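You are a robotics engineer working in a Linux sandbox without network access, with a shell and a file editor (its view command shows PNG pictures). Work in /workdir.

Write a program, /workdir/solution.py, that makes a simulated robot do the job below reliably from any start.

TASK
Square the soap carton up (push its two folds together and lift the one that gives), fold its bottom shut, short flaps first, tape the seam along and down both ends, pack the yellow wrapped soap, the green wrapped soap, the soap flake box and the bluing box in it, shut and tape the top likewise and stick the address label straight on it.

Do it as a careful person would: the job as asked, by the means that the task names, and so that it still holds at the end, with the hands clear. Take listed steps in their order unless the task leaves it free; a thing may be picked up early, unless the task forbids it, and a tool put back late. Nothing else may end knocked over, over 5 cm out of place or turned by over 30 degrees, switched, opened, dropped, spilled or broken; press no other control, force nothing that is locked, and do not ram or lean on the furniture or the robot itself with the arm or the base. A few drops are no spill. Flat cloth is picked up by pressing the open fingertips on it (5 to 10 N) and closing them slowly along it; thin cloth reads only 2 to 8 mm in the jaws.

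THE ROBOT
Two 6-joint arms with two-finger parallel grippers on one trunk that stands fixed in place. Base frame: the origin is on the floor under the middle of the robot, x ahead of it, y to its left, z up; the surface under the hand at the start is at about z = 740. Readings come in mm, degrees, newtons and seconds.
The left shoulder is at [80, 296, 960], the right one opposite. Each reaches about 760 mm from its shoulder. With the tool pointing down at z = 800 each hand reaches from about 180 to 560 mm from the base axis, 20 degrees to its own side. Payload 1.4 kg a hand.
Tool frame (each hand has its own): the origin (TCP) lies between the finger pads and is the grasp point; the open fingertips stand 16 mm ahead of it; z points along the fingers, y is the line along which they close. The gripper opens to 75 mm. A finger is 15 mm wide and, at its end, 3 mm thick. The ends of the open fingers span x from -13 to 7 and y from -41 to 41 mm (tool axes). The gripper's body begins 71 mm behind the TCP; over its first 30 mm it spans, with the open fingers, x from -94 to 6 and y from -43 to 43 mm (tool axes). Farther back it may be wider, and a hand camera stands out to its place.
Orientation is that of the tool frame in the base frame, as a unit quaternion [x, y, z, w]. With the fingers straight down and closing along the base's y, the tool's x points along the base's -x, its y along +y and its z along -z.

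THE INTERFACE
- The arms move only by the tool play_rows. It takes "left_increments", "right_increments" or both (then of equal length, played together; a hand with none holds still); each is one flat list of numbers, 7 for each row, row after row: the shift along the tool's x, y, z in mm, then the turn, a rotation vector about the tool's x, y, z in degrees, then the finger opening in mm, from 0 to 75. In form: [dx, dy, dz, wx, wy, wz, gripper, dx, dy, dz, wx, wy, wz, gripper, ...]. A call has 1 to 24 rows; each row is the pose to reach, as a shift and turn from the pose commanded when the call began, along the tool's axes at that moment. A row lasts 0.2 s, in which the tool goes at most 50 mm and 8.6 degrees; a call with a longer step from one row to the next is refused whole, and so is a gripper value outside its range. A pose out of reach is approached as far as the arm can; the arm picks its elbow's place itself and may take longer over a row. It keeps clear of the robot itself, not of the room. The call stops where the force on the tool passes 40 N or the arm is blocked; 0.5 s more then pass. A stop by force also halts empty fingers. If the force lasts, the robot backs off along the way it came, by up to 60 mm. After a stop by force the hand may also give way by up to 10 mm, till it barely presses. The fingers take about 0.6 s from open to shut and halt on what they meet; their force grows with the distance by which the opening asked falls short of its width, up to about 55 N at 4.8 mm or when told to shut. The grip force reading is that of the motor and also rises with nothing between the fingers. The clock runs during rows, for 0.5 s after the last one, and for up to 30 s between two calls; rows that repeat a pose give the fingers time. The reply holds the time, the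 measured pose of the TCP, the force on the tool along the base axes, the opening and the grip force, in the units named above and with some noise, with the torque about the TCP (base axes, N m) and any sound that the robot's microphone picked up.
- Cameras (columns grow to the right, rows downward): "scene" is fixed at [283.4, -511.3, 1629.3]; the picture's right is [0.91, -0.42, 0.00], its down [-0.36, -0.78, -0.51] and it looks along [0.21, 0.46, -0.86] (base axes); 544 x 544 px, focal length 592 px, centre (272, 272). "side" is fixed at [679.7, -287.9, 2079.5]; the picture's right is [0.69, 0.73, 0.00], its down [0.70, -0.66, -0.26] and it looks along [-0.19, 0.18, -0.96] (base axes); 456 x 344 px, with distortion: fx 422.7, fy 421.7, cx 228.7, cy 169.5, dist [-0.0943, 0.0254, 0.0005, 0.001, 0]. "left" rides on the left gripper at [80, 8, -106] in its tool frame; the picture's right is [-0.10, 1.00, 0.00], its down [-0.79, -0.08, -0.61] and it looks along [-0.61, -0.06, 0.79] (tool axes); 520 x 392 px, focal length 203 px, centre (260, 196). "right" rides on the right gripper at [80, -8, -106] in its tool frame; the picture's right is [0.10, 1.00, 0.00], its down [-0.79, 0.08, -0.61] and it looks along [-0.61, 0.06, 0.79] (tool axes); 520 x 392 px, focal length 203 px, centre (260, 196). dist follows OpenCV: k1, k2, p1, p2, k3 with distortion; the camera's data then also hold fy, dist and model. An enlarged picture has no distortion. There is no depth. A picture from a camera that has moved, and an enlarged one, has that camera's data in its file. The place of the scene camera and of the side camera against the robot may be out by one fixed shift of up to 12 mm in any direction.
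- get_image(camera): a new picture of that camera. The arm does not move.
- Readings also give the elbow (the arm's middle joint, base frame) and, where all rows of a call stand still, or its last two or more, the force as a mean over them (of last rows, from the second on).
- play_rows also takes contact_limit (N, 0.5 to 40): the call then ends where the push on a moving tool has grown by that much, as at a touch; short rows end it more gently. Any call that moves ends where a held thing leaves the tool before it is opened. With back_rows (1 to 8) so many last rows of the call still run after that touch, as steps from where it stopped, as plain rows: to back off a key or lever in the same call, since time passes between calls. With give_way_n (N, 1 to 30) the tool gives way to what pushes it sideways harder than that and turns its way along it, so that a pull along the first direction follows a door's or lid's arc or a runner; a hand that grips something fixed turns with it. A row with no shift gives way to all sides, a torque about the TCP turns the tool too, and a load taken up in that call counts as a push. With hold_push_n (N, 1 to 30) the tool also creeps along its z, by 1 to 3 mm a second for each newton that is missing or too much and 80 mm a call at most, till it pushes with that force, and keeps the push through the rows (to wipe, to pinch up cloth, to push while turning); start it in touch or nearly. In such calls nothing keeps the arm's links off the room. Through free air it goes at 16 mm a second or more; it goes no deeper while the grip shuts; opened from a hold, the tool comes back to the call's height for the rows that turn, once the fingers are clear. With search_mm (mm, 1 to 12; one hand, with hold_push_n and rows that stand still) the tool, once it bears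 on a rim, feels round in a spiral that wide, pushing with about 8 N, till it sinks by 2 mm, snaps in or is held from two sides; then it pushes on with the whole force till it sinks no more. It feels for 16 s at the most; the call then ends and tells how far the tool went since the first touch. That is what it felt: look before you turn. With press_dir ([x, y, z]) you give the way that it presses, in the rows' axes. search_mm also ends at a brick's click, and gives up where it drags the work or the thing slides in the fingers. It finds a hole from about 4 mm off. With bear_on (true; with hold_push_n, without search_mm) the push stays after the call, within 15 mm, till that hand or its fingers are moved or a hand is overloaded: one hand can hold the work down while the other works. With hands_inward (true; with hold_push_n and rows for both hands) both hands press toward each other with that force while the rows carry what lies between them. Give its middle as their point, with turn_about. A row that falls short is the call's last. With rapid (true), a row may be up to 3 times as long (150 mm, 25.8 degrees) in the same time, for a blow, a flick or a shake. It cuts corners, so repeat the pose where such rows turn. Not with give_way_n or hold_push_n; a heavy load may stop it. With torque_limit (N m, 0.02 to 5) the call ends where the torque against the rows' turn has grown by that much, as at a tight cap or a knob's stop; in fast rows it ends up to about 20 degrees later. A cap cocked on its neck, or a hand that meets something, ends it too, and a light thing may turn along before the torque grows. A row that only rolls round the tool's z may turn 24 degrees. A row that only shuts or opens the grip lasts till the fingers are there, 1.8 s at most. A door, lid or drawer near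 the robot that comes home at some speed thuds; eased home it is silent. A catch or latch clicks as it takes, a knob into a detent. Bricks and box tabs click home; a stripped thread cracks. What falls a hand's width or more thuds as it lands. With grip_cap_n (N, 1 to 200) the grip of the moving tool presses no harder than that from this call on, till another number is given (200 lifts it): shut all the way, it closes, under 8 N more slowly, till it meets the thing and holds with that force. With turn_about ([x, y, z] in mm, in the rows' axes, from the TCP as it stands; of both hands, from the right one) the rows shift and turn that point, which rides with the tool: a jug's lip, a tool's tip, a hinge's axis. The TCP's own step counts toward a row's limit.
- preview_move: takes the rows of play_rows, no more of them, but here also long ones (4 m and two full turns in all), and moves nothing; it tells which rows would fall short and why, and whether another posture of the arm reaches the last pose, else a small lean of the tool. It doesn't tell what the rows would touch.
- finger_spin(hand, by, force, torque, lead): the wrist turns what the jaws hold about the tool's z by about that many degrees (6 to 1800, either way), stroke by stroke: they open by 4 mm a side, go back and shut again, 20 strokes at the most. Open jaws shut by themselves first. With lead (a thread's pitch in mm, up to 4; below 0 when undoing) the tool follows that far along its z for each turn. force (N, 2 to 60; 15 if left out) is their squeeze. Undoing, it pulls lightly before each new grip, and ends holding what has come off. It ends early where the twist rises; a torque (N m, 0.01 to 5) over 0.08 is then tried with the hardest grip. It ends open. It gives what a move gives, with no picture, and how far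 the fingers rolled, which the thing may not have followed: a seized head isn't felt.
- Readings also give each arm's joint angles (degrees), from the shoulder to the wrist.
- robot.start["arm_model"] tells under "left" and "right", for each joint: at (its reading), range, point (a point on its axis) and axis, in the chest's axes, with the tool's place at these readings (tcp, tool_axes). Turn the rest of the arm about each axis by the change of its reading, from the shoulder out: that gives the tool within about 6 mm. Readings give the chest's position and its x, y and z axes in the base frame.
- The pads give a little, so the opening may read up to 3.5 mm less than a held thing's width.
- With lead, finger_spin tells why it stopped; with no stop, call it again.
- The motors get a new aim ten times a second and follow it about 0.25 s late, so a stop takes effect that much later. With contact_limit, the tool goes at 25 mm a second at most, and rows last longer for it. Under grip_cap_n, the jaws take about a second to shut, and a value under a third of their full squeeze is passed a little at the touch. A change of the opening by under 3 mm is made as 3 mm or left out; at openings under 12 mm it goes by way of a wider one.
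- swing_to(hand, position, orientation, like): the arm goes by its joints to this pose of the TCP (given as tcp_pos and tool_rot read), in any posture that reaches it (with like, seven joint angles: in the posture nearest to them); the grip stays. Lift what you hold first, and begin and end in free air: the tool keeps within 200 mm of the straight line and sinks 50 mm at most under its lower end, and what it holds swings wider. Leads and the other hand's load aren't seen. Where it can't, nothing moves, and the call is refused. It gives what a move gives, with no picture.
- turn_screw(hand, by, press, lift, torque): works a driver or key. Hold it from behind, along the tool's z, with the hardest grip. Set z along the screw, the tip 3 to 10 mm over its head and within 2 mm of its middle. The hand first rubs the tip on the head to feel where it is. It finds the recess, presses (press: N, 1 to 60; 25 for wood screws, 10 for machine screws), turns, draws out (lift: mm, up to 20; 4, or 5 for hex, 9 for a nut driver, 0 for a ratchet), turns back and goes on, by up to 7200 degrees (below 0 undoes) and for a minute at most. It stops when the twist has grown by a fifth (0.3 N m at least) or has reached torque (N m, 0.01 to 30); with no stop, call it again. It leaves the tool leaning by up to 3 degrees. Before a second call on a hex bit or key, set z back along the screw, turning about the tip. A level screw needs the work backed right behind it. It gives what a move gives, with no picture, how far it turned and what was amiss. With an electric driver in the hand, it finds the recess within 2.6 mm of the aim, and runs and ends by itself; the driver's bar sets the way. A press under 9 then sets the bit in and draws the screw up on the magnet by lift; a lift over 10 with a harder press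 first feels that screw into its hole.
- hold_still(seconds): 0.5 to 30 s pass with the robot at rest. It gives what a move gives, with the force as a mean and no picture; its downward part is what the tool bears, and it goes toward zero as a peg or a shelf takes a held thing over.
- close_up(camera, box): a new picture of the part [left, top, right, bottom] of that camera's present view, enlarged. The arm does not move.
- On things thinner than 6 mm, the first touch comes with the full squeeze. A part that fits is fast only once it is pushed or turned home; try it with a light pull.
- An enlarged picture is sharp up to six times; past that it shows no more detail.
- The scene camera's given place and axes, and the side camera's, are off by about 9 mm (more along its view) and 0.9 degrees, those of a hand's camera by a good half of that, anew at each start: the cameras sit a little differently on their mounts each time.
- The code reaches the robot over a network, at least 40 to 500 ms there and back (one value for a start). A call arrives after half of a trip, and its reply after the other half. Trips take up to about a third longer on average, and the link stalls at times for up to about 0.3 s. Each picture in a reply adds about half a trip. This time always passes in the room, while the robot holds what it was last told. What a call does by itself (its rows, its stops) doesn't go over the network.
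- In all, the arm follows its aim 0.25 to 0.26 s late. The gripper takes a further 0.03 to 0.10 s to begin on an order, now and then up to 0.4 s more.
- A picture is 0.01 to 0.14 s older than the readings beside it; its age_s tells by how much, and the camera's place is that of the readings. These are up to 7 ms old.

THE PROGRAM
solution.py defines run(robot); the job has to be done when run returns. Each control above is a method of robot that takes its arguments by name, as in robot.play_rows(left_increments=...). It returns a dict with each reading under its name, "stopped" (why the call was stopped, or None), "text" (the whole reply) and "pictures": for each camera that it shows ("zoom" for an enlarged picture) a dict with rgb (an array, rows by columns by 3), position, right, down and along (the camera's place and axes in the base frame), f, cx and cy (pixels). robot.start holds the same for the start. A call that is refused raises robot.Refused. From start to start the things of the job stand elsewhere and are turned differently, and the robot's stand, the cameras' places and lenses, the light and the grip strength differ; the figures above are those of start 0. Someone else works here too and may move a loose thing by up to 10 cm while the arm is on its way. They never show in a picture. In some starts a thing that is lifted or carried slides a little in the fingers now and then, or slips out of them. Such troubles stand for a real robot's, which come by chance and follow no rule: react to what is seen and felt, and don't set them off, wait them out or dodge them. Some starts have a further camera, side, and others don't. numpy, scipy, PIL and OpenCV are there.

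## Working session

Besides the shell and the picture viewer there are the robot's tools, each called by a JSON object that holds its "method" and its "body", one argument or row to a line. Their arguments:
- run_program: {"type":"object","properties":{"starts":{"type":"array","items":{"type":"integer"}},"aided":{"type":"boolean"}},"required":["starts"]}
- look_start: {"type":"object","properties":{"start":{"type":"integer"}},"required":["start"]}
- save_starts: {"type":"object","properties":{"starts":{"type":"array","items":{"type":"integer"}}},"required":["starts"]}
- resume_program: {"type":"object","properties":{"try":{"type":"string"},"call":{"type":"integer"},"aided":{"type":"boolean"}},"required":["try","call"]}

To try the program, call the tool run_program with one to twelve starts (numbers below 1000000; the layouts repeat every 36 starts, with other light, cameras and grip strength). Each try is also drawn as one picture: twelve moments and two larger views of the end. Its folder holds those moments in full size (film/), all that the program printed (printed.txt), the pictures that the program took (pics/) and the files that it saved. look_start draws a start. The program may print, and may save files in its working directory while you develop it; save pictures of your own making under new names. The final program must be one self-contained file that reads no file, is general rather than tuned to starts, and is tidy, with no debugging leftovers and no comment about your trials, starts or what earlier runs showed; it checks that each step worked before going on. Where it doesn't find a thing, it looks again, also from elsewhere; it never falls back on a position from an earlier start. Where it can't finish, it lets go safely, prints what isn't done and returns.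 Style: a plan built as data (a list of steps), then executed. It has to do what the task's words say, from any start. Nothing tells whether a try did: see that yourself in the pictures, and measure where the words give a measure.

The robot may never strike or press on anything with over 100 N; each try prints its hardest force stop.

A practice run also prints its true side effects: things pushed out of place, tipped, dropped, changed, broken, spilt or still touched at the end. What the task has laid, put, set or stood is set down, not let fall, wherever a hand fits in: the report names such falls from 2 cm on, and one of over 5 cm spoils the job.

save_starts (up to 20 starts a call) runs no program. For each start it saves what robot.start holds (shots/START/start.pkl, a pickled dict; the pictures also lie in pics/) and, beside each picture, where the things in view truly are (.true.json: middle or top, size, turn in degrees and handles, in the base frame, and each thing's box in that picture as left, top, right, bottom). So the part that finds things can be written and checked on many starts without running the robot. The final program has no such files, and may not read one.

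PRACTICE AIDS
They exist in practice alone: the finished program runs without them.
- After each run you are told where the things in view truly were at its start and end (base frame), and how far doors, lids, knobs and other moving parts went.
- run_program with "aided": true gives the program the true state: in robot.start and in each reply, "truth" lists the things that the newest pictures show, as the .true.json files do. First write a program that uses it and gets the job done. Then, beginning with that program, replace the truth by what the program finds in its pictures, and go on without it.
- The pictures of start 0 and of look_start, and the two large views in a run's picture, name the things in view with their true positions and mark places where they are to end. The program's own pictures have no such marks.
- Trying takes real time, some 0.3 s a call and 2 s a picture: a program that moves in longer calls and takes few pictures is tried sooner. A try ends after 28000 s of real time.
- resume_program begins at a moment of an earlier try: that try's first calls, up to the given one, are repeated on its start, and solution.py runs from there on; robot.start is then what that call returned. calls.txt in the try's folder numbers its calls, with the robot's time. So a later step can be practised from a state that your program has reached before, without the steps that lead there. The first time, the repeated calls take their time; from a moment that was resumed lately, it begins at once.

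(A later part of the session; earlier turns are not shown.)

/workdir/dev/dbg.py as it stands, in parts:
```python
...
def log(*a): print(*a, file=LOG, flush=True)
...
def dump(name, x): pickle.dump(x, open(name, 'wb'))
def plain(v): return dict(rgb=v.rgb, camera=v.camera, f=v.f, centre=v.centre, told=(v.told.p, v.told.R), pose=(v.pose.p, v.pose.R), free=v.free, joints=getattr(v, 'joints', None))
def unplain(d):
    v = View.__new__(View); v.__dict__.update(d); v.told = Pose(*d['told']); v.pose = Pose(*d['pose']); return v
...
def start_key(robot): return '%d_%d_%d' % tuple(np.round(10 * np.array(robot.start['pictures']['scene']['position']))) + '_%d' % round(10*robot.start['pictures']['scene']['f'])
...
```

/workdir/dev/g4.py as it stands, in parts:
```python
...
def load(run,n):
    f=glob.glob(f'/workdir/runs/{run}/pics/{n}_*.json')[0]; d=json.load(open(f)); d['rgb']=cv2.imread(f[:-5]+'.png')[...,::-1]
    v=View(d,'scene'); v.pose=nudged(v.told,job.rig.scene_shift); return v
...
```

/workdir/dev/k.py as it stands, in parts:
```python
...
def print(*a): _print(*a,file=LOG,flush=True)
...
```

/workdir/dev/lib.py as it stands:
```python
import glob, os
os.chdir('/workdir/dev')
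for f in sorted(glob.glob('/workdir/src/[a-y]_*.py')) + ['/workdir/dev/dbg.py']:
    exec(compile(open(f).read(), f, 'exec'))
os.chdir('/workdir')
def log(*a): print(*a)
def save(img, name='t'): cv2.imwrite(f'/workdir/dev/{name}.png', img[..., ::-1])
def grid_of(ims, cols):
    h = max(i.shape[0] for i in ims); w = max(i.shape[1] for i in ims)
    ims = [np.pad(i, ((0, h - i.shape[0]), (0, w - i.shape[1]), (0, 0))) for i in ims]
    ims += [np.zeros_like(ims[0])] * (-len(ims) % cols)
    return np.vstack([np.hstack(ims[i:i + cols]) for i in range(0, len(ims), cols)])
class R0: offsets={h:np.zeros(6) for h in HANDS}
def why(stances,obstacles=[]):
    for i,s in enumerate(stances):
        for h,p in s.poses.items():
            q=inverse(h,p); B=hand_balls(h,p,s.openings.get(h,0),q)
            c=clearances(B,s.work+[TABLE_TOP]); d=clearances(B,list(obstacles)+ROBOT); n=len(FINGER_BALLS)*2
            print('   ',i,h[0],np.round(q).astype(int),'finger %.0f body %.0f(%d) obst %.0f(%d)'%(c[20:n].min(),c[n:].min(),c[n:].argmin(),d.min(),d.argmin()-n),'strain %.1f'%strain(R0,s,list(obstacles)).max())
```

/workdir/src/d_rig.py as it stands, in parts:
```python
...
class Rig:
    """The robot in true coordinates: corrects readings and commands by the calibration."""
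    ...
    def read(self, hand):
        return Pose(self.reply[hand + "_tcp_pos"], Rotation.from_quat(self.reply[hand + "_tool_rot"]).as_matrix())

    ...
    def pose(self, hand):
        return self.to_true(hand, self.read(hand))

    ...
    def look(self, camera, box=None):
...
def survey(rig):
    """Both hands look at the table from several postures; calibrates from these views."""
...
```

View /workdir/dev/t.png

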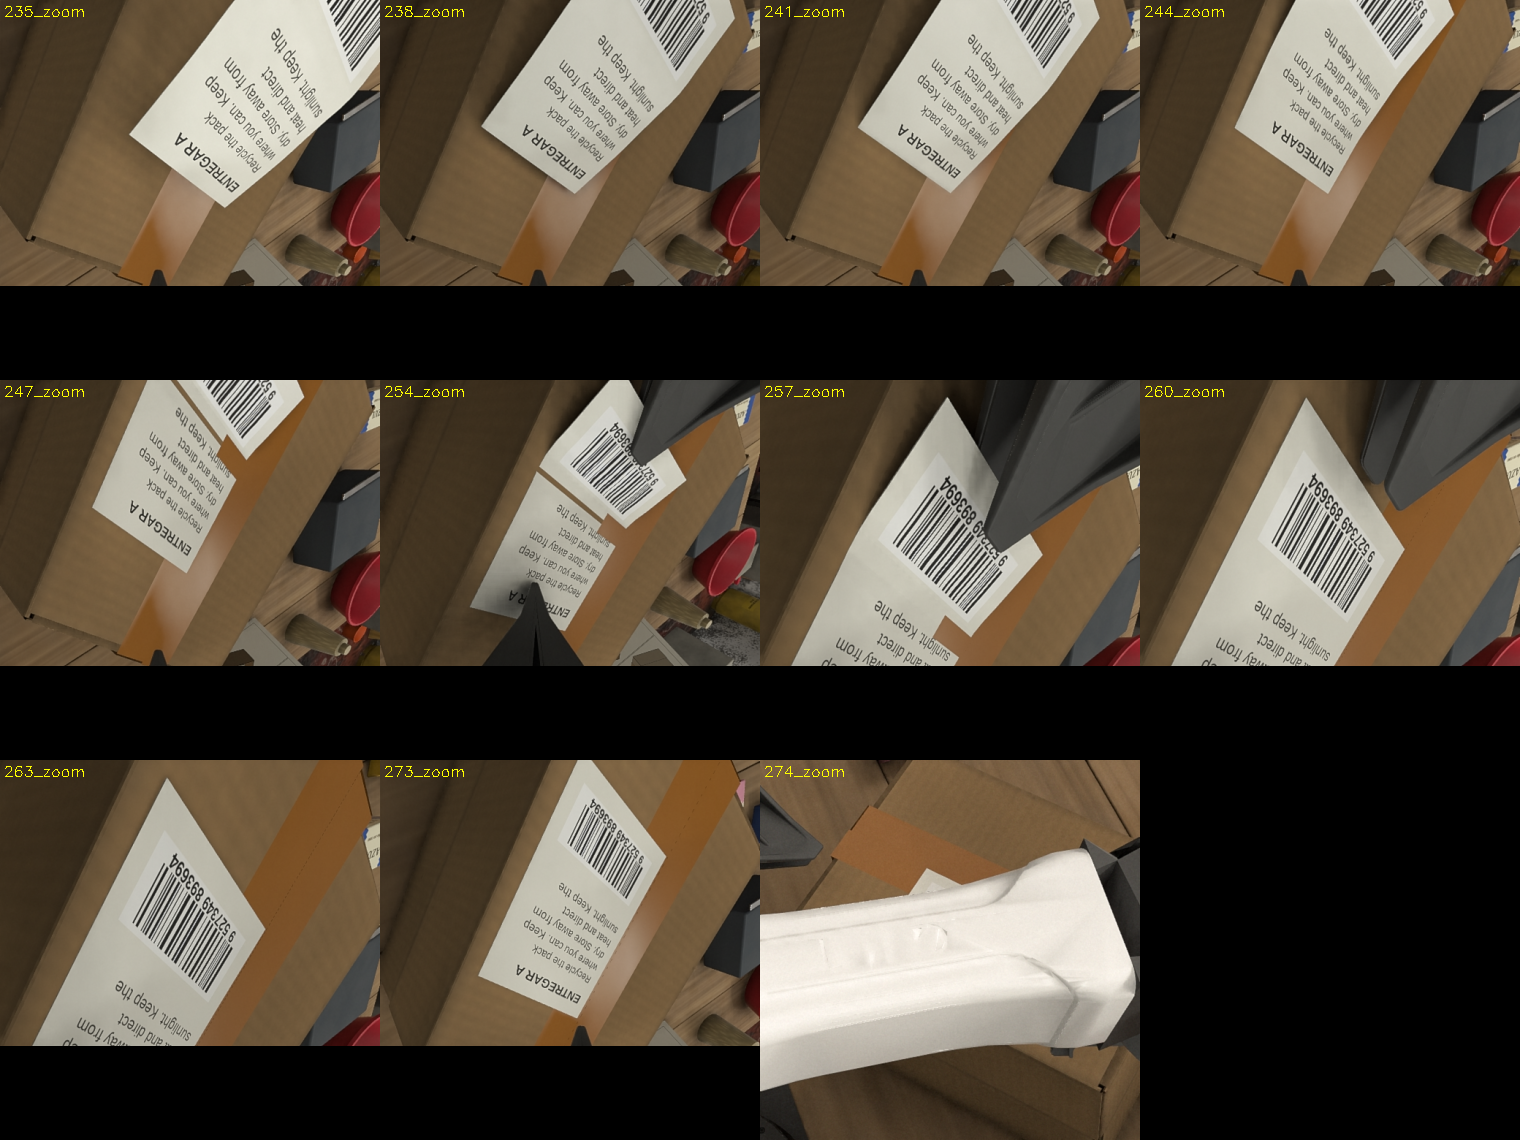

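```bash
cd /workdir
mkdir -p dev/sv && cat > dev/e41.py <<'E'
def run(robot):
    t0=time.time(); rig=Rig(robot); seen=[]; look=robot.get_image
    class R:
        def __getattr__(s,k): return getattr(robot,k)
        def get_image(s,camera):
            r=look(camera=camera); T=r.get('truth') or []; seen.append(T); return r
    rig.robot=R()
    views,cal=survey(rig); t1=time.time(); log(cal['good'],cal['x'][:30],cal['miss'],t0,t1,time.process_time())
    dump('/workdir/dev/cal/%s.pkl'%start_key(robot),cal['x'][:30])
    dump('survey.pkl',dict(views=[plain(v) for v in views],truth=seen,start=robot.start.get('truth'),x=cal['x'],points=cal['points'],scene0=robot.start['pictures']['scene']))
E
./mk dev/e41.py; cat dev/map.py dev/truth.py
```

```text
18:17:51
exec(open('/workdir/dev/lib.py').read())
import sys; sys.path.insert(0,'dev')
from truth import truth as TR
ims=[]
def px(p): return (int((480-p[1])*.33),int((900-p[0])*.33))
for i in range(36):
    im=np.full((250,390,3),255,np.uint8); T=TR(i)
    for x in range(200,900,100): cv2.line(im,px((x,480)),px((x,-700)),(225,225,225))
    for y in range(-600,500,100): cv2.line(im,px((150,y)),px((900,y)),(225,225,225) if y else (150,150,150))
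    def rect(c,s,yaw,col,t=1):
        P=Pose((*c[:2],0),rz(yaw)); pts=P([[a*s[0]/2,b*s[1]/2,0] for a,b in ((1,1),(1,-1),(-1,-1),(-1,1))]); cv2.polylines(im,[np.array([px(p) for p in pts])],True,col,t)
    D={t['name']:t for t in T}
    C=None
    if 'soap carton' in D: c=D['soap carton']; C=Pose((*c['centre'][:2],0),rz(c['yaw']+90))
    else:
        for k,v in (('soap carton left wall',35),('soap carton back wall',-170),('soap carton right wall',-205)):
            if k in D: t=D[k]; R=rz(heading(-np.array(t['axis']))); C=Pose((*t['centre'][:2],0),R)@Pose((0,-v,0))
    if C: rect(C((0,-85,0)),(274,410),heading(C.R[:,0]),(160,100,0),2); rect(C.p,(101,240),heading(C.R[:,0]),(160,100,0))
    for t in T:
        n=t['name']
        if n=='address label':
            L=Pose((*t['centre'][:2],0),rz(t['yaw'])); rect(t['centre'],t['size'],t['yaw'],(0,0,255)); rect(L((0,25.5,0)),(120,118),t['yaw'],(0,0,0),2)
        elif 'carton' not in n and 'size' in t and n!='label feeder': rect(t['centre'],t['size'],t['yaw'],(255,0,0) if 'gun' in n else (0,150,0))
    cv2.putText(im,str(i),(3,16),0,.5,(0,0,0)); cv2.rectangle(im,(0,0),(389,249),(0,0,0)); ims.append(im)
save(grid_of(ims,5))
import json,glob
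def truth(i):
    out=[];seen=set()
    for f in sorted(glob.glob(f'/workdir/shots/{i}/pics/*.true.json')):
        for t in json.load(open(f))['things']:
            k=(t['name'],tuple(t.get('centre',t.get('top',[]))))
            if k in seen: continue
            seen.add(k); out.append(t)
    return out
if __name__=='__main__':
    names=set()
    for i in range(36):
        T=truth(i)
        s=f'{i:2d} '
        for t in T: names.add(t['name'])
        for n in ['soap carton','tape gun','label feeder','address label']:
            for t in T:
                if t['name']==n: s+=f"| {n[:6]} {t['centre']} {t['yaw']} {t['size'] if n!='label feeder' else ''}"
        print(s.replace('.0',''))
    print(names)
    for t in truth(3): 
        t.pop('box',0); print(t)
```

{"method": "run_program", "body": {
  "starts": [19,30,32,23,29,4,15,31],
  "aided": true
}}

```text
start 19: the program ran to its end; ended at 21 s after 19 calls; force stops 0; side effects: none; picture: runs/057_start19/film.png
truly, at the start (base frame, mm): wrapped soap middle [372.0, -88.0, 759.0], turned -118.0 degrees; soap carton inside top [494.0, -292.0, 828.0], turned -79.0 degrees; wrapped soap middle [599.0, 85.0, 759.0], turned 28.0 degrees; soap flake box middle [505.0, -91.0, 759.0], turned 171.0 degrees; bluing box middle [400.0, 58.0, 756.0], turned 41.0 degrees; address label middle [681.0, -48.0, 815.0], turned -110.0 degrees; soap carton left bottom flap middle [443.0, -266.0, 749.0], turned to 0.0 degrees (shut 90.0, open 0.0); soap carton front bottom flap middle [445.0, -301.0, 742.0], turned to 0.0 degrees (shut 90.0, open 0.0); soap carton left wall middle [531.0, -250.0, 749.0], turned to 2.0 degrees (shut 90.0, open 0.0); soap carton left top flap middle [620.0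, -233.0, 749.0], turned to 0.0 degrees (shut 90.0, open 0.0); soap carton back bottom flap middle [476.0, -468.0, 752.0], turned to 0.0 degrees (shut 90.0, open 0.0); soap carton front top flap middle [630.0, -267.0, 742.0], turned to 0.0 degrees (shut 90.0, open 0.0); soap carton right bottom flap middle [487.0, -502.0, 745.0], turned to -0.0 degrees (shut 90.0, open 0.0); soap carton back wall middle [569.0, -451.0, 752.0], turned to 178.0 degrees (shut 90.0, open 0.0); soap carton back top flap middle [661.0, -434.0, 752.0], turned to 0.0 degrees (shut 90.0, open 0.0); label feeder middle [706.0, -56.0, 777.0], turned -110.0 degrees
truly, at the end (base frame, mm): soap carton middle [538.0, -284.0, 742.0], turned -79.0 degrees; wrapped soap middle [372.0, -88.0, 759.0], turned -118.0 degrees; soap carton inside top [494.0, -292.0, 828.0], turned -79.0 degrees; wrapped soap middle [599.0, 85.0, 759.0], turned 28.0 degrees; soap flake box middle [505.0, -91.0, 759.0], turned 171.0 degrees; bluing box middle [400.0, 58.0, 756.0], turned 41.0 degrees; address label middle [681.0, -48.0, 815.0], turned -110.0 degrees; soap carton left bottom flap middle [443.0, -266.0, 749.0], turned to 0.0 degrees (shut 90.0, open 0.0); soap carton left wall middle [531.0, -250.0, 749.0], turned to 2.0 degrees (shut 90.0, open 0.0); soap carton front bottom flap middle [445.0, -301.0, 742.0], turned to 0.0 degrees (shut 90.0, open 0.0); soap carton left top flap middle [620.0, -233.0, 749.0], turned to 0.0 degrees (shut 90.0, open 0.0); soap carton front top flap middle [630.0, -267.0, 742.0], turned to 0.0 degrees (shut 90.0, open 0.0); label feeder middle [706.0, -56.0, 777.0], turned -110.0 degrees
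truly, parts that move: soap carton left bottom flap turns from 90 (shut) to 0 (open) degrees: 0 at the start, 0 to 0 on the way, 0 at the end; soap carton front bottom flap turns from 90 (shut) to 0 (open) degrees: 0 at the start, 0 to 0 on the way, 0 at the end; soap carton left wall turns from 90 (shut) to 0 (open) degrees: 2 at the start, 2 to 2 on the way, 2 at the end; soap carton left top flap turns from 90 (shut) to 0 (open) degrees: 0 at the start, 0 to 0 on the way, 0 at the end; soap carton back bottom flap turns from 90 (shut) to 0 (open) degrees: 0 at the start, 0 to 0 on the way, 0 at the end; soap carton front top flap turns from 90 (shut) to 0 (open) degrees: 0 at the start, 0 to 0 on the way, 0 at the end; soap carton right bottom flap turns from 90 (shut) to 0 (open) degrees: -0 at the start, -0 to -0 on the way, -0 at the end; soap carton back wall turns from 90 (shut) to 0 (open) degrees: 178 at the start, 178 to 178 on the way, 178 at the end

start 30: the program ran to its end; ended at 28 s after 19 calls; force stops 0; side effects: none; picture: runs/057_start30/film.png
truly, at the start (base frame, mm): soap carton middle [474.0, -255.0, 742.0], turned -78.0 degrees; wrapped soap middle [278.0, -85.0, 759.0], turned -43.0 degrees; soap carton inside top [431.0, -264.0, 828.0], turned -78.0 degrees; wrapped soap middle [295.0, 50.0, 759.0], turned -78.0 degrees; soap flake box middle [429.0, -65.0, 759.0], turned 13.0 degrees; bluing box middle [405.0, 139.0, 756.0], turned 107.0 degrees; address label middle [564.0, -49.0, 815.0], turned -87.0 degrees; soap carton left bottom flap middle [379.0, -240.0, 749.0], turned to 0.0 degrees (shut 90.0, open 0.0); soap carton front bottom flap middle [383.0, -275.0, 742.0], turned to 0.0 degrees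 (shut 90.0, open 0.0); soap carton left wall middle [467.0, -221.0, 749.0], turned to 2.0 degrees (shut 90.0, open 0.0); soap carton back bottom flap middle [419.0, -441.0, 752.0], turned to 0.0 degrees (shut 90.0, open 0.0); soap carton left top flap middle [555.0, -202.0, 749.0], turned to 0.0 degrees (shut 90.0, open 0.0); soap carton back wall middle [510.0, -421.0, 752.0], turned to 178.0 degrees (shut 90.0, open 0.0); soap carton front top flap middle [566.0, -235.0, 742.0], turned to 0.0 degrees (shut 90.0, open 0.0); soap carton back top flap middle [602.0, -401.0, 752.0], turned to 0.0 degrees (shut 90.0, open 0.0); label feeder middle [590.0, -47.0, 777.0], turned -87.0 degrees
truly, at the end (base frame, mm): soap carton middle [474.0, -255.0, 742.0], turned -78.0 degrees; wrapped soap middle [278.0, -85.0, 759.0], turned -43.0 degrees; soap carton inside top [431.0, -264.0, 828.0], turned -78.0 degrees; wrapped soap middle [295.0, 50.0, 759.0], turned -78.0 degrees; soap flake box middle [429.0, -65.0, 759.0], turned 13.0 degrees; bluing box middle [405.0, 139.0, 756.0], turned 107.0 degrees; address label middle [564.0, -49.0, 815.0], turned -87.0 degrees; soap carton left bottom flap middle [379.0, -240.0, 749.0], turned to 0.0 degrees (shut 90.0, open 0.0); soap carton left wall middle [467.0, -221.0, 749.0], turned to 2.0 degrees (shut 90.0, open 0.0); soap carton front bottom flap middle [383.0, -275.0, 742.0], turned to 0.0 degrees (shut 90.0, open 0.0); label feeder middle [590.0, -47.0, 777.0], turned -87.0 degrees; soap carton left top flap middle [555.0, -202.0, 749.0], turned to 0.0 degrees (shut 90.0, open 0.0); soap carton front top flap middle [566.0, -235.0, 742.0], turned to 0.0 degrees (shut 90.0, open 0.0); soap carton back bottom flap middle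 [419.0, -441.0, 752.0], turned to 0.0 degrees (shut 90.0, open 0.0); soap carton back wall middle [510.0, -421.0, 752.0], turned to 178.0 degrees (shut 90.0, open 0.0)
truly, parts that move: soap carton left bottom flap turns from 90 (shut) to 0 (open) degrees: 0 at the start, 0 to 0 on the way, 0 at the end; soap carton front bottom flap turns from 90 (shut) to 0 (open) degrees: 0 at the start, 0 to 0 on the way, 0 at the end; soap carton left wall turns from 90 (shut) to 0 (open) degrees: 2 at the start, 2 to 2 on the way, 2 at the end; soap carton back bottom flap turns from 90 (shut) to 0 (open) degrees: 0 at the start, 0 to 0 on the way, 0 at the end; soap carton left top flap turns from 90 (shut) to 0 (open) degrees: 0 at the start, 0 to 0 on the way, 0 at the end; soap carton back wall turns from 90 (shut) to 0 (open) degrees: 178 at the start, 178 to 178 on the way, 178 at the end; soap carton front top flap turns from 90 (shut) to 0 (open) degrees: 0 at the start, 0 to 0 on the way, 0 at the end; soap carton back top flap turns from 90 (shut) to 0 (open) degrees: 0 at the start, 0 to 0 on the way, 0 at the end

start 32: the program ran to its end; ended at 21 s after 19 calls; force stops 0; side effects: none; picture: runs/057_start32/film.png
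truly, at the start (base frame, mm): soap carton middle [374.0, -242.0, 742.0], turned -82.0 degrees; wrapped soap middle [354.0, -13.0, 759.0], turned 168.0 degrees; soap carton inside top [330.0, -249.0, 828.0], turned -82.0 degrees; wrapped soap middle [352.0, 115.0, 759.0], turned -130.0 degrees; soap flake box middle [501.0, 27.0, 759.0], turned 16.0 degrees; bluing box middle [500.0, 157.0, 756.0], turned 164.0 degrees; address label middle [626.0, 37.0, 815.0], turned -100.0 degrees; soap carton left bottom flap middle [280.0, -220.0, 749.0], turned to 0.0 degrees (shut 90.0, open 0.0); soap carton left wall middle [369.0, -208.0, 749.0], turned to 2.0 degrees (shut 90.0, open 0.0); soap carton front bottom flap middle [282.0, -256.0, 742.0], turned to 0.0 degrees (shut 90.0, open 0.0); soap carton left top flap middle [458.0, -195.0, 749.0], turned to 0.0 degrees (shut 90.0, open 0.0); soap carton front top flap middle [467.0, -229.0, 742.0], turned to 0.0 degrees (shut 90.0, open 0.0); soap carton back bottom flap middle [306.0, -424.0, 752.0], turned to 0.0 degrees (shut 90.0, open 0.0); soap carton back wall middle [399.0, -410.0, 752.0], turned to 178.0 degrees (shut 90.0, open 0.0); soap carton right bottom flap middle [315.0, -458.0, 745.0], turned to -0.0 degrees (shut 90.0, open 0.0); label feeder middle [651.0, 32.0, 777.0], turned -100.0 degrees
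truly, at the end (base frame, mm): soap carton middle [374.0, -242.0, 742.0], turned -82.0 degrees; wrapped soap middle [354.0, -13.0, 759.0], turned 168.0 degrees; soap carton inside top [330.0, -249.0, 828.0], turned -82.0 degrees; wrapped soap middle [352.0, 115.0, 759.0], turned -130.0 degrees; soap flake box middle [501.0, 27.0, 759.0], turned 16.0 degrees; bluing box middle [500.0, 157.0, 756.0], turned 164.0 degrees; address label middle [626.0, 37.0, 815.0], turned -100.0 degrees; soap carton left wall middle [369.0, -208.0, 749.0], turned to 2.0 degrees (shut 90.0, open 0.0); soap carton left top flap middle [458.0, -195.0, 749.0], turned to 0.0 degrees (shut 90.0, open 0.0); soap carton left bottom flap middle [280.0, -220.0, 749.0], turned to 0.0 degrees (shut 90.0, open 0.0); soap carton front top flap middle [467.0, -229.0, 742.0], turned to 0.0 degrees (shut 90.0, open 0.0); soap carton front bottom flap middle [282.0, -256.0, 742.0], turned to 0.0 degrees (shut 90.0, open 0.0); label feeder middle [651.0, 32.0, 777.0], turned -100.0 degrees; soap carton back wall middle [399.0, -410.0, 752.0], turned to 178.0 degrees (shut 90.0, open 0.0); soap carton back top flap middle [492.0, -397.0, 752.0], turned to 0.0 degrees (shut 90.0, open 0.0); soap carton back bottom flap middle [306.0, -424.0, 752.0], turned to 0.0 degrees (shut 90.0, open 0.0)
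truly, parts that move: soap carton left bottom flap turns from 90 (shut) to 0 (open) degrees: 0 at the start, 0 to 0 on the way, 0 at the end; soap carton left wall turns from 90 (shut) to 0 (open) degrees: 2 at the start, 2 to 2 on the way, 2 at the end; soap carton front bottom flap turns from 90 (shut) to 0 (open) degrees: 0 at the start, 0 to 0 on the way, 0 at the end; soap carton left top flap turns from 90 (shut) to 0 (open) degrees: 0 at the start, 0 to 0 on the way, 0 at the end; soap carton front top flap turns from 90 (shut) to 0 (open) degrees: 0 at the start, 0 to 0 on the way, 0 at the end; soap carton back bottom flap turns from 90 (shut) to 0 (open) degrees: 0 at the start, 0 to 0 on the way, 0 at the end; soap carton back wall turns from 90 (shut) to 0 (open) degrees: 178 at the start, 178 to 178 on the way, 178 at the end; soap carton right bottom flap turns from 90 (shut) to 0 (open) degrees: -0 at the start, -0 to -0 on the way, -0 at the end

start 23: the program ran to its end; ended at 28 s after 19 calls; force stops 0; side effects: none; picture: runs/057_start23/film.png
truly, at the start (base frame, mm): wrapped soap middle [383.0, -46.0, 759.0], turned 17.0 degrees; soap carton inside top [391.0, -326.0, 828.0], turned -66.0 degrees; wrapped soap middle [435.0, 76.0, 759.0], turned -18.0 degrees; soap flake box middle [524.0, -40.0, 759.0], turned -93.0 degrees; bluing box middle [632.0, 101.0, 756.0], turned 37.0 degrees; address label middle [664.0, -23.0, 815.0], turned -90.0 degrees; soap carton left bottom flap middle [336.0, -313.0, 749.0], turned to 0.0 degrees (shut 90.0, open 0.0); soap carton left wall middle [417.0, -276.0, 749.0], turned to 2.0 degrees (shut 90.0, open 0.0); soap carton front bottom flap middle [346.0, -346.0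, 742.0], turned to 0.0 degrees (shut 90.0, open 0.0); soap carton left top flap middle [499.0, -239.0, 749.0], turned to 0.0 degrees (shut 90.0, open 0.0); soap carton front top flap middle [517.0, -269.0, 742.0], turned to 0.0 degrees (shut 90.0, open 0.0); soap carton back bottom flap middle [416.0, -501.0, 752.0], turned to 0.0 degrees (shut 90.0, open 0.0); soap carton back wall middle [502.0, -462.0, 752.0], turned to 178.0 degrees (shut 90.0, open 0.0); soap carton back top flap middle [587.0, -424.0, 752.0], turned to 0.0 degrees (shut 90.0, open 0.0); soap carton right bottom flap middle [434.0, -531.0, 745.0], turned to -0.0 degrees (shut 90.0, open 0.0)
truly, at the end (base frame, mm): soap carton middle [432.0, -308.0, 742.0], turned -66.0 degrees; wrapped soap middle [383.0, -46.0, 759.0], turned 17.0 degrees; soap carton inside top [391.0, -326.0, 828.0], turned -66.0 degrees; wrapped soap middle [435.0, 76.0, 759.0], turned -18.0 degrees; soap flake box middle [524.0, -40.0, 759.0], turned -93.0 degrees; bluing box middle [632.0, 101.0, 756.0], turned 37.0 degrees; address label middle [664.0, -23.0, 815.0], turned -90.0 degrees; soap carton left wall middle [417.0, -276.0, 749.0], turned to 2.0 degrees (shut 90.0, open 0.0); soap carton left top flap middle [499.0, -239.0, 749.0], turned to 0.0 degrees (shut 90.0, open 0.0); soap carton left bottom flap middle [336.0, -313.0, 749.0], turned to 0.0 degrees (shut 90.0, open 0.0); soap carton front top flap middle [517.0, -269.0, 742.0], turned to 0.0 degrees (shut 90.0, open 0.0); soap carton front bottom flap middle [346.0, -346.0, 742.0], turned to 0.0 degrees (shut 90.0, open 0.0); label feeder middle [690.0, -23.0, 777.0], turned -90.0 degrees
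truly, parts that move: soap carton left bottom flap turns from 90 (shut) to 0 (open) degrees: 0 at the start, 0 to 0 on the way, 0 at the end; soap carton left wall turns from 90 (shut) to 0 (open) degrees: 2 at the start, 2 to 2 on the way, 2 at the end; soap carton front bottom flap turns from 90 (shut) to 0 (open) degrees: 0 at the start, 0 to 0 on the way, 0 at the end; soap carton left top flap turns from 90 (shut) to 0 (open) degrees: 0 at the start, 0 to 0 on the way, 0 at the end; soap carton front top flap turns from 90 (shut) to 0 (open) degrees: 0 at the start, 0 to 0 on the way, 0 at the end; soap carton back bottom flap turns from 90 (shut) to 0 (open) degrees: 0 at the start, 0 to 0 on the way, 0 at the end; soap carton back wall turns from 90 (shut) to 0 (open) degrees: 178 at the start, 178 to 178 on the way, 178 at the end; soap carton back top flap turns from 90 (shut) to 0 (open) degrees: 0 at the start, 0 to 0 on the way, 0 at the end

start 29: the program ran to its end; ended at 20 s after 19 calls; force stops 0; side effects: none; picture: runs/057_start29/film.png
truly, at the start (base frame, mm): wrapped soap middle [406.0, -29.0, 759.0], turned -24.0 degrees; soap carton inside top [445.0, -250.0, 828.0], turned -113.0 degrees; wrapped soap middle [288.0, -68.0, 759.0], turned -116.0 degrees; soap flake box middle [284.0, 109.0, 759.0], turned -74.0 degrees; bluing box middle [444.0, 148.0, 756.0], turned -114.0 degrees; address label middle [566.0, 1.0, 815.0], turned -73.0 degrees; soap carton front bottom flap middle [400.0, -231.0, 742.0], turned to 0.0 degrees (shut 90.0, open 0.0); soap carton left bottom flap middle [418.0, -200.0, 749.0], turned to 0.0 degrees (shut 90.0, open 0.0); soap carton back bottom flap middle [333.0, -387.0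, 752.0], turned to 0.0 degrees (shut 90.0, open 0.0); soap carton left wall middle [500.0, -236.0, 749.0], turned to 2.0 degrees (shut 90.0, open 0.0); soap carton right bottom flap middle [322.0, -420.0, 745.0], turned to -0.0 degrees (shut 90.0, open 0.0); soap carton back wall middle [419.0, -424.0, 752.0], turned to 178.0 degrees (shut 90.0, open 0.0); soap carton right wall middle [405.0, -456.0, 745.0], turned to 2.0 degrees (shut 90.0, open 0.0); soap carton left top flap middle [583.0, -271.0, 749.0], turned to 0.0 degrees (shut 90.0, open 0.0); soap carton front top flap middle [572.0, -305.0, 742.0], turned to 0.0 degrees (shut 90.0, open 0.0); soap carton back top flap middle [505.0, -461.0, 752.0], turned to 0.0 degrees (shut 90.0, open 0.0)
truly, at the end (base frame, mm): soap carton middle [486.0, -268.0, 742.0], turned -113.0 degrees; wrapped soap middle [406.0, -29.0, 759.0], turned -24.0 degrees; soap carton inside top [445.0, -250.0, 828.0], turned -113.0 degrees; wrapped soap middle [288.0, -68.0, 759.0], turned -116.0 degrees; soap flake box middle [284.0, 109.0, 759.0], turned -74.0 degrees; bluing box middle [444.0, 148.0, 756.0], turned -114.0 degrees; address label middle [566.0, 1.0, 815.0], turned -73.0 degrees; soap carton left bottom flap middle [418.0, -200.0, 749.0], turned to 0.0 degrees (shut 90.0, open 0.0); soap carton front bottom flap middle [400.0, -231.0, 742.0], turned to 0.0 degrees (shut 90.0, open 0.0); soap carton left wall middle [500.0, -236.0, 749.0], turned to 2.0 degrees (shut 90.0, open 0.0); label feeder middle [591.0, 8.0, 777.0], turned -73.0 degrees; soap carton left top flap middle [583.0, -271.0, 749.0], turned to 0.0 degrees (shut 90.0, open 0.0); soap carton back bottom flap middle [333.0, -387.0, 752.0], turned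 to 0.0 degrees (shut 90.0, open 0.0); soap carton front top flap middle [572.0, -305.0, 742.0], turned to 0.0 degrees (shut 90.0, open 0.0); soap carton right bottom flap middle [322.0, -420.0, 745.0], turned to -0.0 degrees (shut 90.0, open 0.0); soap carton back wall middle [419.0, -424.0, 752.0], turned to 178.0 degrees (shut 90.0, open 0.0)
truly, parts that move: soap carton front bottom flap turns from 90 (shut) to 0 (open) degrees: 0 at the start, 0 to 0 on the way, 0 at the end; soap carton left bottom flap turns from 90 (shut) to 0 (open) degrees: 0 at the start, 0 to 0 on the way, 0 at the end; soap carton back bottom flap turns from 90 (shut) to 0 (open) degrees: 0 at the start, 0 to 0 on the way, 0 at the end; soap carton left wall turns from 90 (shut) to 0 (open) degrees: 2 at the start, 2 to 2 on the way, 2 at the end; soap carton right bottom flap turns from 90 (shut) to 0 (open) degrees: -0 at the start, -0 to -0 on the way, -0 at the end; soap carton back wall turns from 90 (shut) to 0 (open) degrees: 178 at the start, 178 to 178 on the way, 178 at the end; soap carton right wall turns from 90 (shut) to 0 (open) degrees: 2 at the start, 2 to 2 on the way, 2 at the end; soap carton left top flap turns from 90 (shut) to 0 (open) degrees: 0 at the start, 0 to 0 on the way, 0 at the end

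start 4: the program ran to its end; ended at 22 s after 19 calls; force stops 0; side effects: none; picture: runs/057_start4/film.png
truly, at the start (base frame, mm): soap carton middle [467.0, -282.0, 742.0], turned -104.0 degrees; wrapped soap middle [413.0, 116.0, 759.0], turned -110.0 degrees; soap carton inside top [424.0, -271.0, 828.0], turned -104.0 degrees; wrapped soap middle [374.0, 16.0, 759.0], turned -169.0 degrees; soap flake box middle [605.0, -86.0, 759.0], turned -107.0 degrees; bluing box middle [490.0, -41.0, 756.0], turned -126.0 degrees; address label middle [560.0, 103.0, 815.0], turned -59.0 degrees; soap carton left bottom flap middle [389.0, -226.0, 749.0], turned to 0.0 degrees (shut 90.0, open 0.0); soap carton front bottom flap middle [376.0, -259.0, 742.0], turned to 0.0 degrees (shut 90.0, open 0.0); soap carton left wall middle [476.0, -248.0, 749.0], turned to 2.0 degrees (shut 90.0, open 0.0); soap carton back bottom flap middle [334.0, -424.0, 752.0], turned to 0.0 degrees (shut 90.0, open 0.0); soap carton right bottom flap middle [329.0, -459.0, 745.0], turned to -0.0 degrees (shut 90.0, open 0.0); soap carton back wall middle [425.0, -447.0, 752.0], turned to 178.0 degrees (shut 90.0, open 0.0); soap carton left top flap middle [563.0, -271.0, 749.0], turned to 0.0 degrees (shut 90.0, open 0.0); soap carton front top flap middle [558.0, -306.0, 742.0], turned to 0.0 degrees (shut 90.0, open 0.0); soap carton right wall middle [416.0, -481.0, 745.0], turned to 2.0 degrees (shut 90.0, open 0.0)
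truly, at the end (base frame, mm): soap carton middle [467.0, -282.0, 742.0], turned -104.0 degrees; wrapped soap middle [413.0, 116.0, 759.0], turned -110.0 degrees; soap carton inside top [424.0, -271.0, 828.0], turned -104.0 degrees; wrapped soap middle [374.0, 16.0, 759.0], turned -169.0 degrees; soap flake box middle [605.0, -86.0, 759.0], turned -107.0 degrees; bluing box middle [490.0, -41.0, 756.0], turned -126.0 degrees; address label middle [560.0, 103.0, 815.0], turned -59.0 degrees; soap carton left bottom flap middle [389.0, -226.0, 749.0], turned to 0.0 degrees (shut 90.0, open 0.0); soap carton front bottom flap middle [376.0, -259.0, 742.0], turned to 0.0 degrees (shut 90.0, open 0.0); label feeder middle [582.0, 117.0, 777.0], turned -59.0 degrees; soap carton left wall middle [476.0, -248.0, 749.0], turned to 2.0 degrees (shut 90.0, open 0.0); soap carton left top flap middle [563.0, -271.0, 749.0], turned to 0.0 degrees (shut 90.0, open 0.0); soap carton front top flap middle [558.0, -306.0, 742.0], turned to 0.0 degrees (shut 90.0, open 0.0); soap carton back bottom flap middle [334.0, -424.0, 752.0], turned to 0.0 degrees (shut 90.0, open 0.0); soap carton back wall middle [425.0, -447.0, 752.0], turned to 178.0 degrees (shut 90.0, open 0.0); soap carton right bottom flap middle [329.0, -459.0, 745.0], turned to -0.0 degrees (shut 90.0, open 0.0)
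truly, parts that move: soap carton left bottom flap turns from 90 (shut) to 0 (open) degrees: 0 at the start, 0 to 0 on the way, 0 at the end; soap carton front bottom flap turns from 90 (shut) to 0 (open) degrees: 0 at the start, 0 to 0 on the way, 0 at the end; soap carton left wall turns from 90 (shut) to 0 (open) degrees: 2 at the start, 2 to 2 on the way, 2 at the end; soap carton back bottom flap turns from 90 (shut) to 0 (open) degrees: 0 at the start, 0 to 0 on the way, 0 at the end; soap carton right bottom flap turns from 90 (shut) to 0 (open) degrees: -0 at the start, -0 to -0 on the way, -0 at the end; soap carton back wall turns from 90 (shut) to 0 (open) degrees: 178 at the start, 178 to 178 on the way, 178 at the end; soap carton left top flap turns from 90 (shut) to 0 (open) degrees: 0 at the start, 0 to 0 on the way, 0 at the end; soap carton front top flap turns from 90 (shut) to 0 (open) degrees: 0 at the start, 0 to 0 on the way, 0 at the end

start 15: the program ran to its end; ended at 23 s after 19 calls; force stops 0; side effects: none; picture: runs/057_start15/film.png
truly, at the start (base frame, mm): soap carton middle [542.0, -156.0, 742.0], turned -90.0 degrees; wrapped soap middle [284.0, -6.0, 759.0], turned -105.0 degrees; soap carton inside top [497.0, -156.0, 828.0], turned -90.0 degrees; wrapped soap middle [473.0, 213.0, 759.0], turned -155.0 degrees; soap flake box middle [475.0, 90.0, 759.0], turned 0.0 degrees; bluing box middle [355.0, 265.0, 756.0], turned -11.0 degrees; address label middle [595.0, 145.0, 815.0], turned -90.0 degrees; soap carton left bottom flap middle [452.0, -121.0, 749.0], turned to 0.0 degrees (shut 90.0, open 0.0); soap carton front bottom flap middle [448.0, -156.0, 742.0], turned to 0.0 degrees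 (shut 90.0, open 0.0); soap carton back bottom flap middle [449.0, -326.0, 752.0], turned to 0.0 degrees (shut 90.0, open 0.0); soap carton left wall middle [542.0, -121.0, 749.0], turned to 2.0 degrees (shut 90.0, open 0.0); soap carton back wall middle [543.0, -326.0, 752.0], turned to 178.0 degrees (shut 90.0, open 0.0); soap carton left top flap middle [632.0, -120.0, 749.0], turned to 0.0 degrees (shut 90.0, open 0.0); soap carton front top flap middle [636.0, -155.0, 742.0], turned to 0.0 degrees (shut 90.0, open 0.0); soap carton back top flap middle [637.0, -325.0, 752.0], turned to 0.0 degrees (shut 90.0, open 0.0)
truly, at the end (base frame, mm): soap carton middle [542.0, -156.0, 742.0], turned -90.0 degrees; wrapped soap middle [284.0, -6.0, 759.0], turned -105.0 degrees; soap carton inside top [497.0, -156.0, 828.0], turned -90.0 degrees; wrapped soap middle [473.0, 213.0, 759.0], turned -155.0 degrees; soap flake box middle [475.0, 90.0, 759.0], turned 0.0 degrees; bluing box middle [355.0, 265.0, 756.0], turned -11.0 degrees; address label middle [595.0, 145.0, 815.0], turned -90.0 degrees; soap carton left bottom flap middle [452.0, -121.0, 749.0], turned to 0.0 degrees (shut 90.0, open 0.0); soap carton front bottom flap middle [448.0, -156.0, 742.0], turned to 0.0 degrees (shut 90.0, open 0.0); soap carton left wall middle [542.0, -121.0, 749.0], turned to 2.0 degrees (shut 90.0, open 0.0); soap carton back bottom flap middle [449.0, -326.0, 752.0], turned to 0.0 degrees (shut 90.0, open 0.0); label feeder middle [621.0, 145.0, 777.0], turned -90.0 degrees; soap carton left top flap middle [632.0, -120.0, 749.0], turned to 0.0 degrees (shut 90.0, open 0.0); soap carton front top flap middle [636.0, -155.0, 742.0], turned to 0.0 degrees (shut 90.0, open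 0.0); soap carton back wall middle [543.0, -326.0, 752.0], turned to 178.0 degrees (shut 90.0, open 0.0); soap carton back top flap middle [637.0, -325.0, 752.0], turned to 0.0 degrees (shut 90.0, open 0.0)
truly, parts that move: soap carton left bottom flap turns from 90 (shut) to 0 (open) degrees: 0 at the start, 0 to 0 on the way, 0 at the end; soap carton front bottom flap turns from 90 (shut) to 0 (open) degrees: 0 at the start, 0 to 0 on the way, 0 at the end; soap carton back bottom flap turns from 90 (shut) to 0 (open) degrees: 0 at the start, 0 to 0 on the way, 0 at the end; soap carton left wall turns from 90 (shut) to 0 (open) degrees: 2 at the start, 2 to 2 on the way, 2 at the end; soap carton back wall turns from 90 (shut) to 0 (open) degrees: 178 at the start, 178 to 178 on the way, 178 at the end; soap carton left top flap turns from 90 (shut) to 0 (open) degrees: 0 at the start, 0 to 0 on the way, 0 at the end; soap carton front top flap turns from 90 (shut) to 0 (open) degrees: 0 at the start, 0 to 0 on the way, 0 at the end; soap carton back top flap turns from 90 (shut) to 0 (open) degrees: 0 at the start, 0 to 0 on the way, 0 at the end

start 31: the program ran to its end; ended at 22 s after 19 calls; force stops 0; side effects: none; picture: runs/057_start31/film.png
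truly, at the start (base frame, mm): soap carton middle [483.0, -200.0, 742.0], turned -97.0 degrees; wrapped soap middle [311.0, -117.0, 759.0], turned 95.0 degrees; soap carton inside top [438.0, -194.0, 828.0], turned -97.0 degrees; wrapped soap middle [337.0, 41.0, 759.0], turned 91.0 degrees; soap flake box middle [489.0, 37.0, 759.0], turned 156.0 degrees; bluing box middle [478.0, 153.0, 756.0], turned -113.0 degrees; address label middle [630.0, 57.0, 815.0], turned -83.0 degrees; soap carton left bottom flap middle [397.0, -154.0, 749.0], turned to 0.0 degrees (shut 90.0, open 0.0); soap carton front bottom flap middle [389.0, -189.0, 742.0], turned to 0.0 degrees (shut 90.0, open 0.0); soap carton left wall middle [487.0, -165.0, 749.0], turned to 2.0 degrees (shut 90.0, open 0.0); soap carton back bottom flap middle [369.0, -357.0, 752.0], turned to 0.0 degrees (shut 90.0, open 0.0); soap carton back wall middle [462.0, -368.0, 752.0], turned to 178.0 degrees (shut 90.0, open 0.0); soap carton left top flap middle [576.0, -176.0, 749.0], turned to 0.0 degrees (shut 90.0, open 0.0); soap carton front top flap middle [576.0, -211.0, 742.0], turned to 0.0 degrees (shut 90.0, open 0.0); soap carton back top flap middle [555.0, -380.0, 752.0], turned to 0.0 degrees (shut 90.0, open 0.0); label feeder middle [656.0, 60.0, 777.0], turned -83.0 degrees
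truly, at the end (base frame, mm): soap carton middle [483.0, -200.0, 742.0], turned -97.0 degrees; wrapped soap middle [311.0, -117.0, 759.0], turned 95.0 degrees; soap carton inside top [438.0, -194.0, 828.0], turned -97.0 degrees; wrapped soap middle [337.0, 41.0, 759.0], turned 91.0 degrees; soap flake box middle [489.0, 37.0, 759.0], turned 156.0 degrees; bluing box middle [478.0, 153.0, 756.0], turned -113.0 degrees; address label middle [630.0, 57.0, 815.0], turned -83.0 degrees; soap carton left bottom flap middle [397.0, -154.0, 749.0], turned to 0.0 degrees (shut 90.0, open 0.0); soap carton front bottom flap middle [389.0, -189.0, 742.0], turned to 0.0 degrees (shut 90.0, open 0.0); soap carton left wall middle [487.0, -165.0, 749.0], turned to 2.0 degrees (shut 90.0, open 0.0); soap carton left top flap middle [576.0, -176.0, 749.0], turned to 0.0 degrees (shut 90.0, open 0.0); soap carton front top flap middle [576.0, -211.0, 742.0], turned to 0.0 degrees (shut 90.0, open 0.0); soap carton back bottom flap middle [369.0, -357.0, 752.0], turned to 0.0 degrees (shut 90.0, open 0.0); label feeder middle [656.0, 60.0, 777.0], turned -83.0 degrees; soap carton back wall middle [462.0, -368.0, 752.0], turned to 178.0 degrees (shut 90.0, open 0.0); soap carton back top flap middle [555.0, -380.0, 752.0], turned to 0.0 degrees (shut 90.0, open 0.0)
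truly, parts that move: soap carton left bottom flap turns from 90 (shut) to 0 (open) degrees: 0 at the start, 0 to 0 on the way, 0 at the end; soap carton front bottom flap turns from 90 (shut) to 0 (open) degrees: 0 at the start, 0 to 0 on the way, 0 at the end; soap carton left wall turns from 90 (shut) to 0 (open) degrees: 2 at the start, 2 to 2 on the way, 2 at the end; soap carton back bottom flap turns from 90 (shut) to 0 (open) degrees: 0 at the start, 0 to 0 on the way, 0 at the end; soap carton back wall turns from 90 (shut) to 0 (open) degrees: 178 at the start, 178 to 178 on the way, 178 at the end; soap carton left top flap turns from 90 (shut) to 0 (open) degrees: 0 at the start, 0 to 0 on the way, 0 at the end; soap carton front top flap turns from 90 (shut) to 0 (open) degrees: 0 at the start, 0 to 0 on the way, 0 at the end; soap carton back top flap turns from 90 (shut) to 0 (open) degrees: 0 at the start, 0 to 0 on the way, 0 at the end
```

```bash
cd /workdir; for r in $(ls -d runs/* | tail -8); do echo $r; cat $r/log.txt | tr -d '\n' | cut -c1-420; echo; done
```

```text
runs/057_start15
{'left': 1082, 'right': 828, 'scene': 71} [-0.3 -0.2  0.2  1.4 -0.2 -5.1 -4.4  3.   9.9 -0.1 -0.2  0.   0.5 -0.4  0.3  0.2  1.1  3.   3.4 -3.2 -1.8 -0.  -0.1  0.1  7.9 15.7 13.5  0.5  0.1 -0.7] 0.20125484793921172 1798395560.8253098 1798395602.0474355 11.366366586

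runs/057_start19
{'left': 1334, 'right': 1116, 'scene': 98} [-0.2 -0.2  0.   0.8  0.7  0.2 -1.5  2.7  4.5  0.2 -0.9 -0.3  1.4 -1.3  0.8 -1.9  3.  -1.5  2.1 -3.6 -1.2  0.3 -0.1  0.1 16.1 -2.   5.7  0.2  0.4  0.7] 0.21324287819846904 1798395530.7446985 1798395576.3470848 12.561518612

runs/057_start23
{'left': 957, 'right': 1162, 'scene': 76} [ 0.6 -1.1  1.   0.9  0.5 -2.7 -0.2  0.3  3.7  0.  -0.6 -0.2 -1.  -0.3  0.7  2.7 -1.1 -0.1  3.6  0.9  3.7 -0.1 -0.5 -0.2 -7.   0.1 -2.5  0.6  0.2 -0.7] 0.1886507551804642 1798395564.3867016 1798395605.3373132 11.868421589

runs/057_start29
{'left': 1338, 'right': 1388, 'scene': 120} [  0.   -0.9   0.4  -1.3   0.4   0.7   0.2  -0.1   4.   -0.2   0.3  -0.2  -0.2  -0.8   0.5  -1.9  -0.4  -1.5   5.6   0.1  -7.2  -0.1  -0.4   0.3   2.6  -2.8 -11.9   0.7   0.6  -0.7] 0.209812842697101 1798395532.0157046 1798395579.4067817 11.863897426

runs/057_start30
{'left': 1276, 'right': 1039, 'scene': 118} [-0.2 -0.3 -0.   1.1  1.3  2.7 -4.7  3.1  4.7  0.2 -0.6 -0.4  0.1 -0.3  0.2 -0.2 -0.4 -2.3  6.8  1.6  3.2 -0.2 -0.8  0.3 -7.4  4.  -2.4  0.6  0.7  0.1] 0.22797638835479622 1798395532.0620408 1798395580.917029 11.731975481

runs/057_start31
{'left': 968, 'right': 1026, 'scene': 85} [  0.5  -0.2  -0.3   0.1   2.1  -1.1   4.2   5.9  -7.3   0.2  -0.2  -0.2   0.1  -0.6   0.3  -1.3  -0.6  -3.8   9.   -1.1  -3.9   0.7  -0.9  -0.  -11.    5.7  12.1  -0.1   0.6   0.5] 0.19396009254141416 1798395562.64905 1798395601.503744 11.33460485

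runs/057_start32
{'left': 1480, 'right': 1126, 'scene': 80} [ 1.7 -0.8 -0.2 -3.   2.7 -1.   3.1  0.2 -2.6 -0.8 -0.3 -0.6 -0.4  0.2 -0.5 -0.6  0.8 -3.8 -0.1  1.7  4.1 -0.7 -0.6  0.3  0.7 -9.5  5.4  0.2  0.7 -1.7] 0.19702166654915343 1798395530.9057205 1798395574.6002948 11.475289483

runs/057_start4
{'left': 1291, 'right': 1032, 'scene': 109} [-1.7 -0.1  0.3  2.8 -1.5  2.6  1.7  1.4 -4.4  0.  -0.5  0.1  0.5 -1.   1.  -0.3 -0.2  0.2  3.8  0.3  0.   0.4 -0.1  0.3  4.6 -2.2  3.4 -0.1 -0.7  0.9] 0.2334243105720345 1798395559.9226851 1798395596.2669199 11.34060535
```

```bash
cd /workdir
cat > dev/o6.py <<'E'
exec(open('/workdir/dev/lib.py').read())
ims=[]
for f in sorted(glob.glob('runs/057_*/survey.pkl')):
    S=pickle.load(open(f,'rb')); V=[unplain(d) for d in S['views']]; D={}
    for T in S['truth']:
        for t in (T if isinstance(T,list) else T['things']): D.setdefault(t['name'],t)
    g=D.get('red tape gun'); print(f,g and (g['centre'],g['yaw']),[k for k in D if 'carton' not in k],[v.pose.p for v in V if v.camera=='scene'])
    ims.append(cv2.resize([v for v in V if v.camera=='scene'][0].rgb,(400,400),interpolation=cv2.INTER_AREA))
save(grid_of(ims,4))
E
python3 dev/o6.py
```

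```text
runs/057_start15/survey.pkl ([459.0, -536.0, 769.0], 10.0) ['wrapped soap', 'soap flake box', 'bluing box', 'address label', 'red tape gun', 'label feeder'] [array([ 166.1,  491.1, 1693.5])]
runs/057_start19/survey.pkl ([504.0, -648.0, 769.0], -4.0) ['wrapped soap', 'soap flake box', 'bluing box', 'address label', 'red tape gun', 'label feeder'] [array([   91.6, -1013.4,  1767.1])]
runs/057_start23/survey.pkl ([535.0, -703.0, 769.0], 8.0) ['wrapped soap', 'soap flake box', 'bluing box', 'address label', 'red tape gun', 'label feeder', 'oddments bowl'] [array([ -177.3, -1290.3,  2015.3])]
runs/057_start29/survey.pkl ([436.0, -672.0, 769.0], 31.0) ['wrapped soap', 'soap flake box', 'bluing box', 'address label', 'red tape gun', 'label feeder', 'oddments bowl', 'twine cone'] [array([ 144. , -910.6, 1442.9])]
runs/057_start30/survey.pkl ([454.0, -631.0, 769.0], 24.0) ['wrapped soap', 'soap flake box', 'bluing box', 'address label', 'label feeder', 'red tape gun', 'oddments bowl', 'twine cone'] [array([ 126.8,  424.8, 1678.5])]
runs/057_start31/survey.pkl ([485.0, -670.0, 769.0], 27.0) ['wrapped soap', 'soap flake box', 'bluing box', 'address label', 'label feeder', 'red tape gun'] [array([ 170.8,  498. , 1676.9])]
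runs/057_start32/survey.pkl ([462.0, -670.0, 769.0], 19.0) ['wrapped soap', 'soap flake box', 'bluing box', 'address label', 'red tape gun', 'label feeder'] [array([ 349.6, -867.4, 1451.8])]
runs/057_start4/survey.pkl None ['wrapped soap', 'soap flake box', 'bluing box', 'address label', 'label feeder'] [array([   -1.1, -1397.7,  1949.4])]
```

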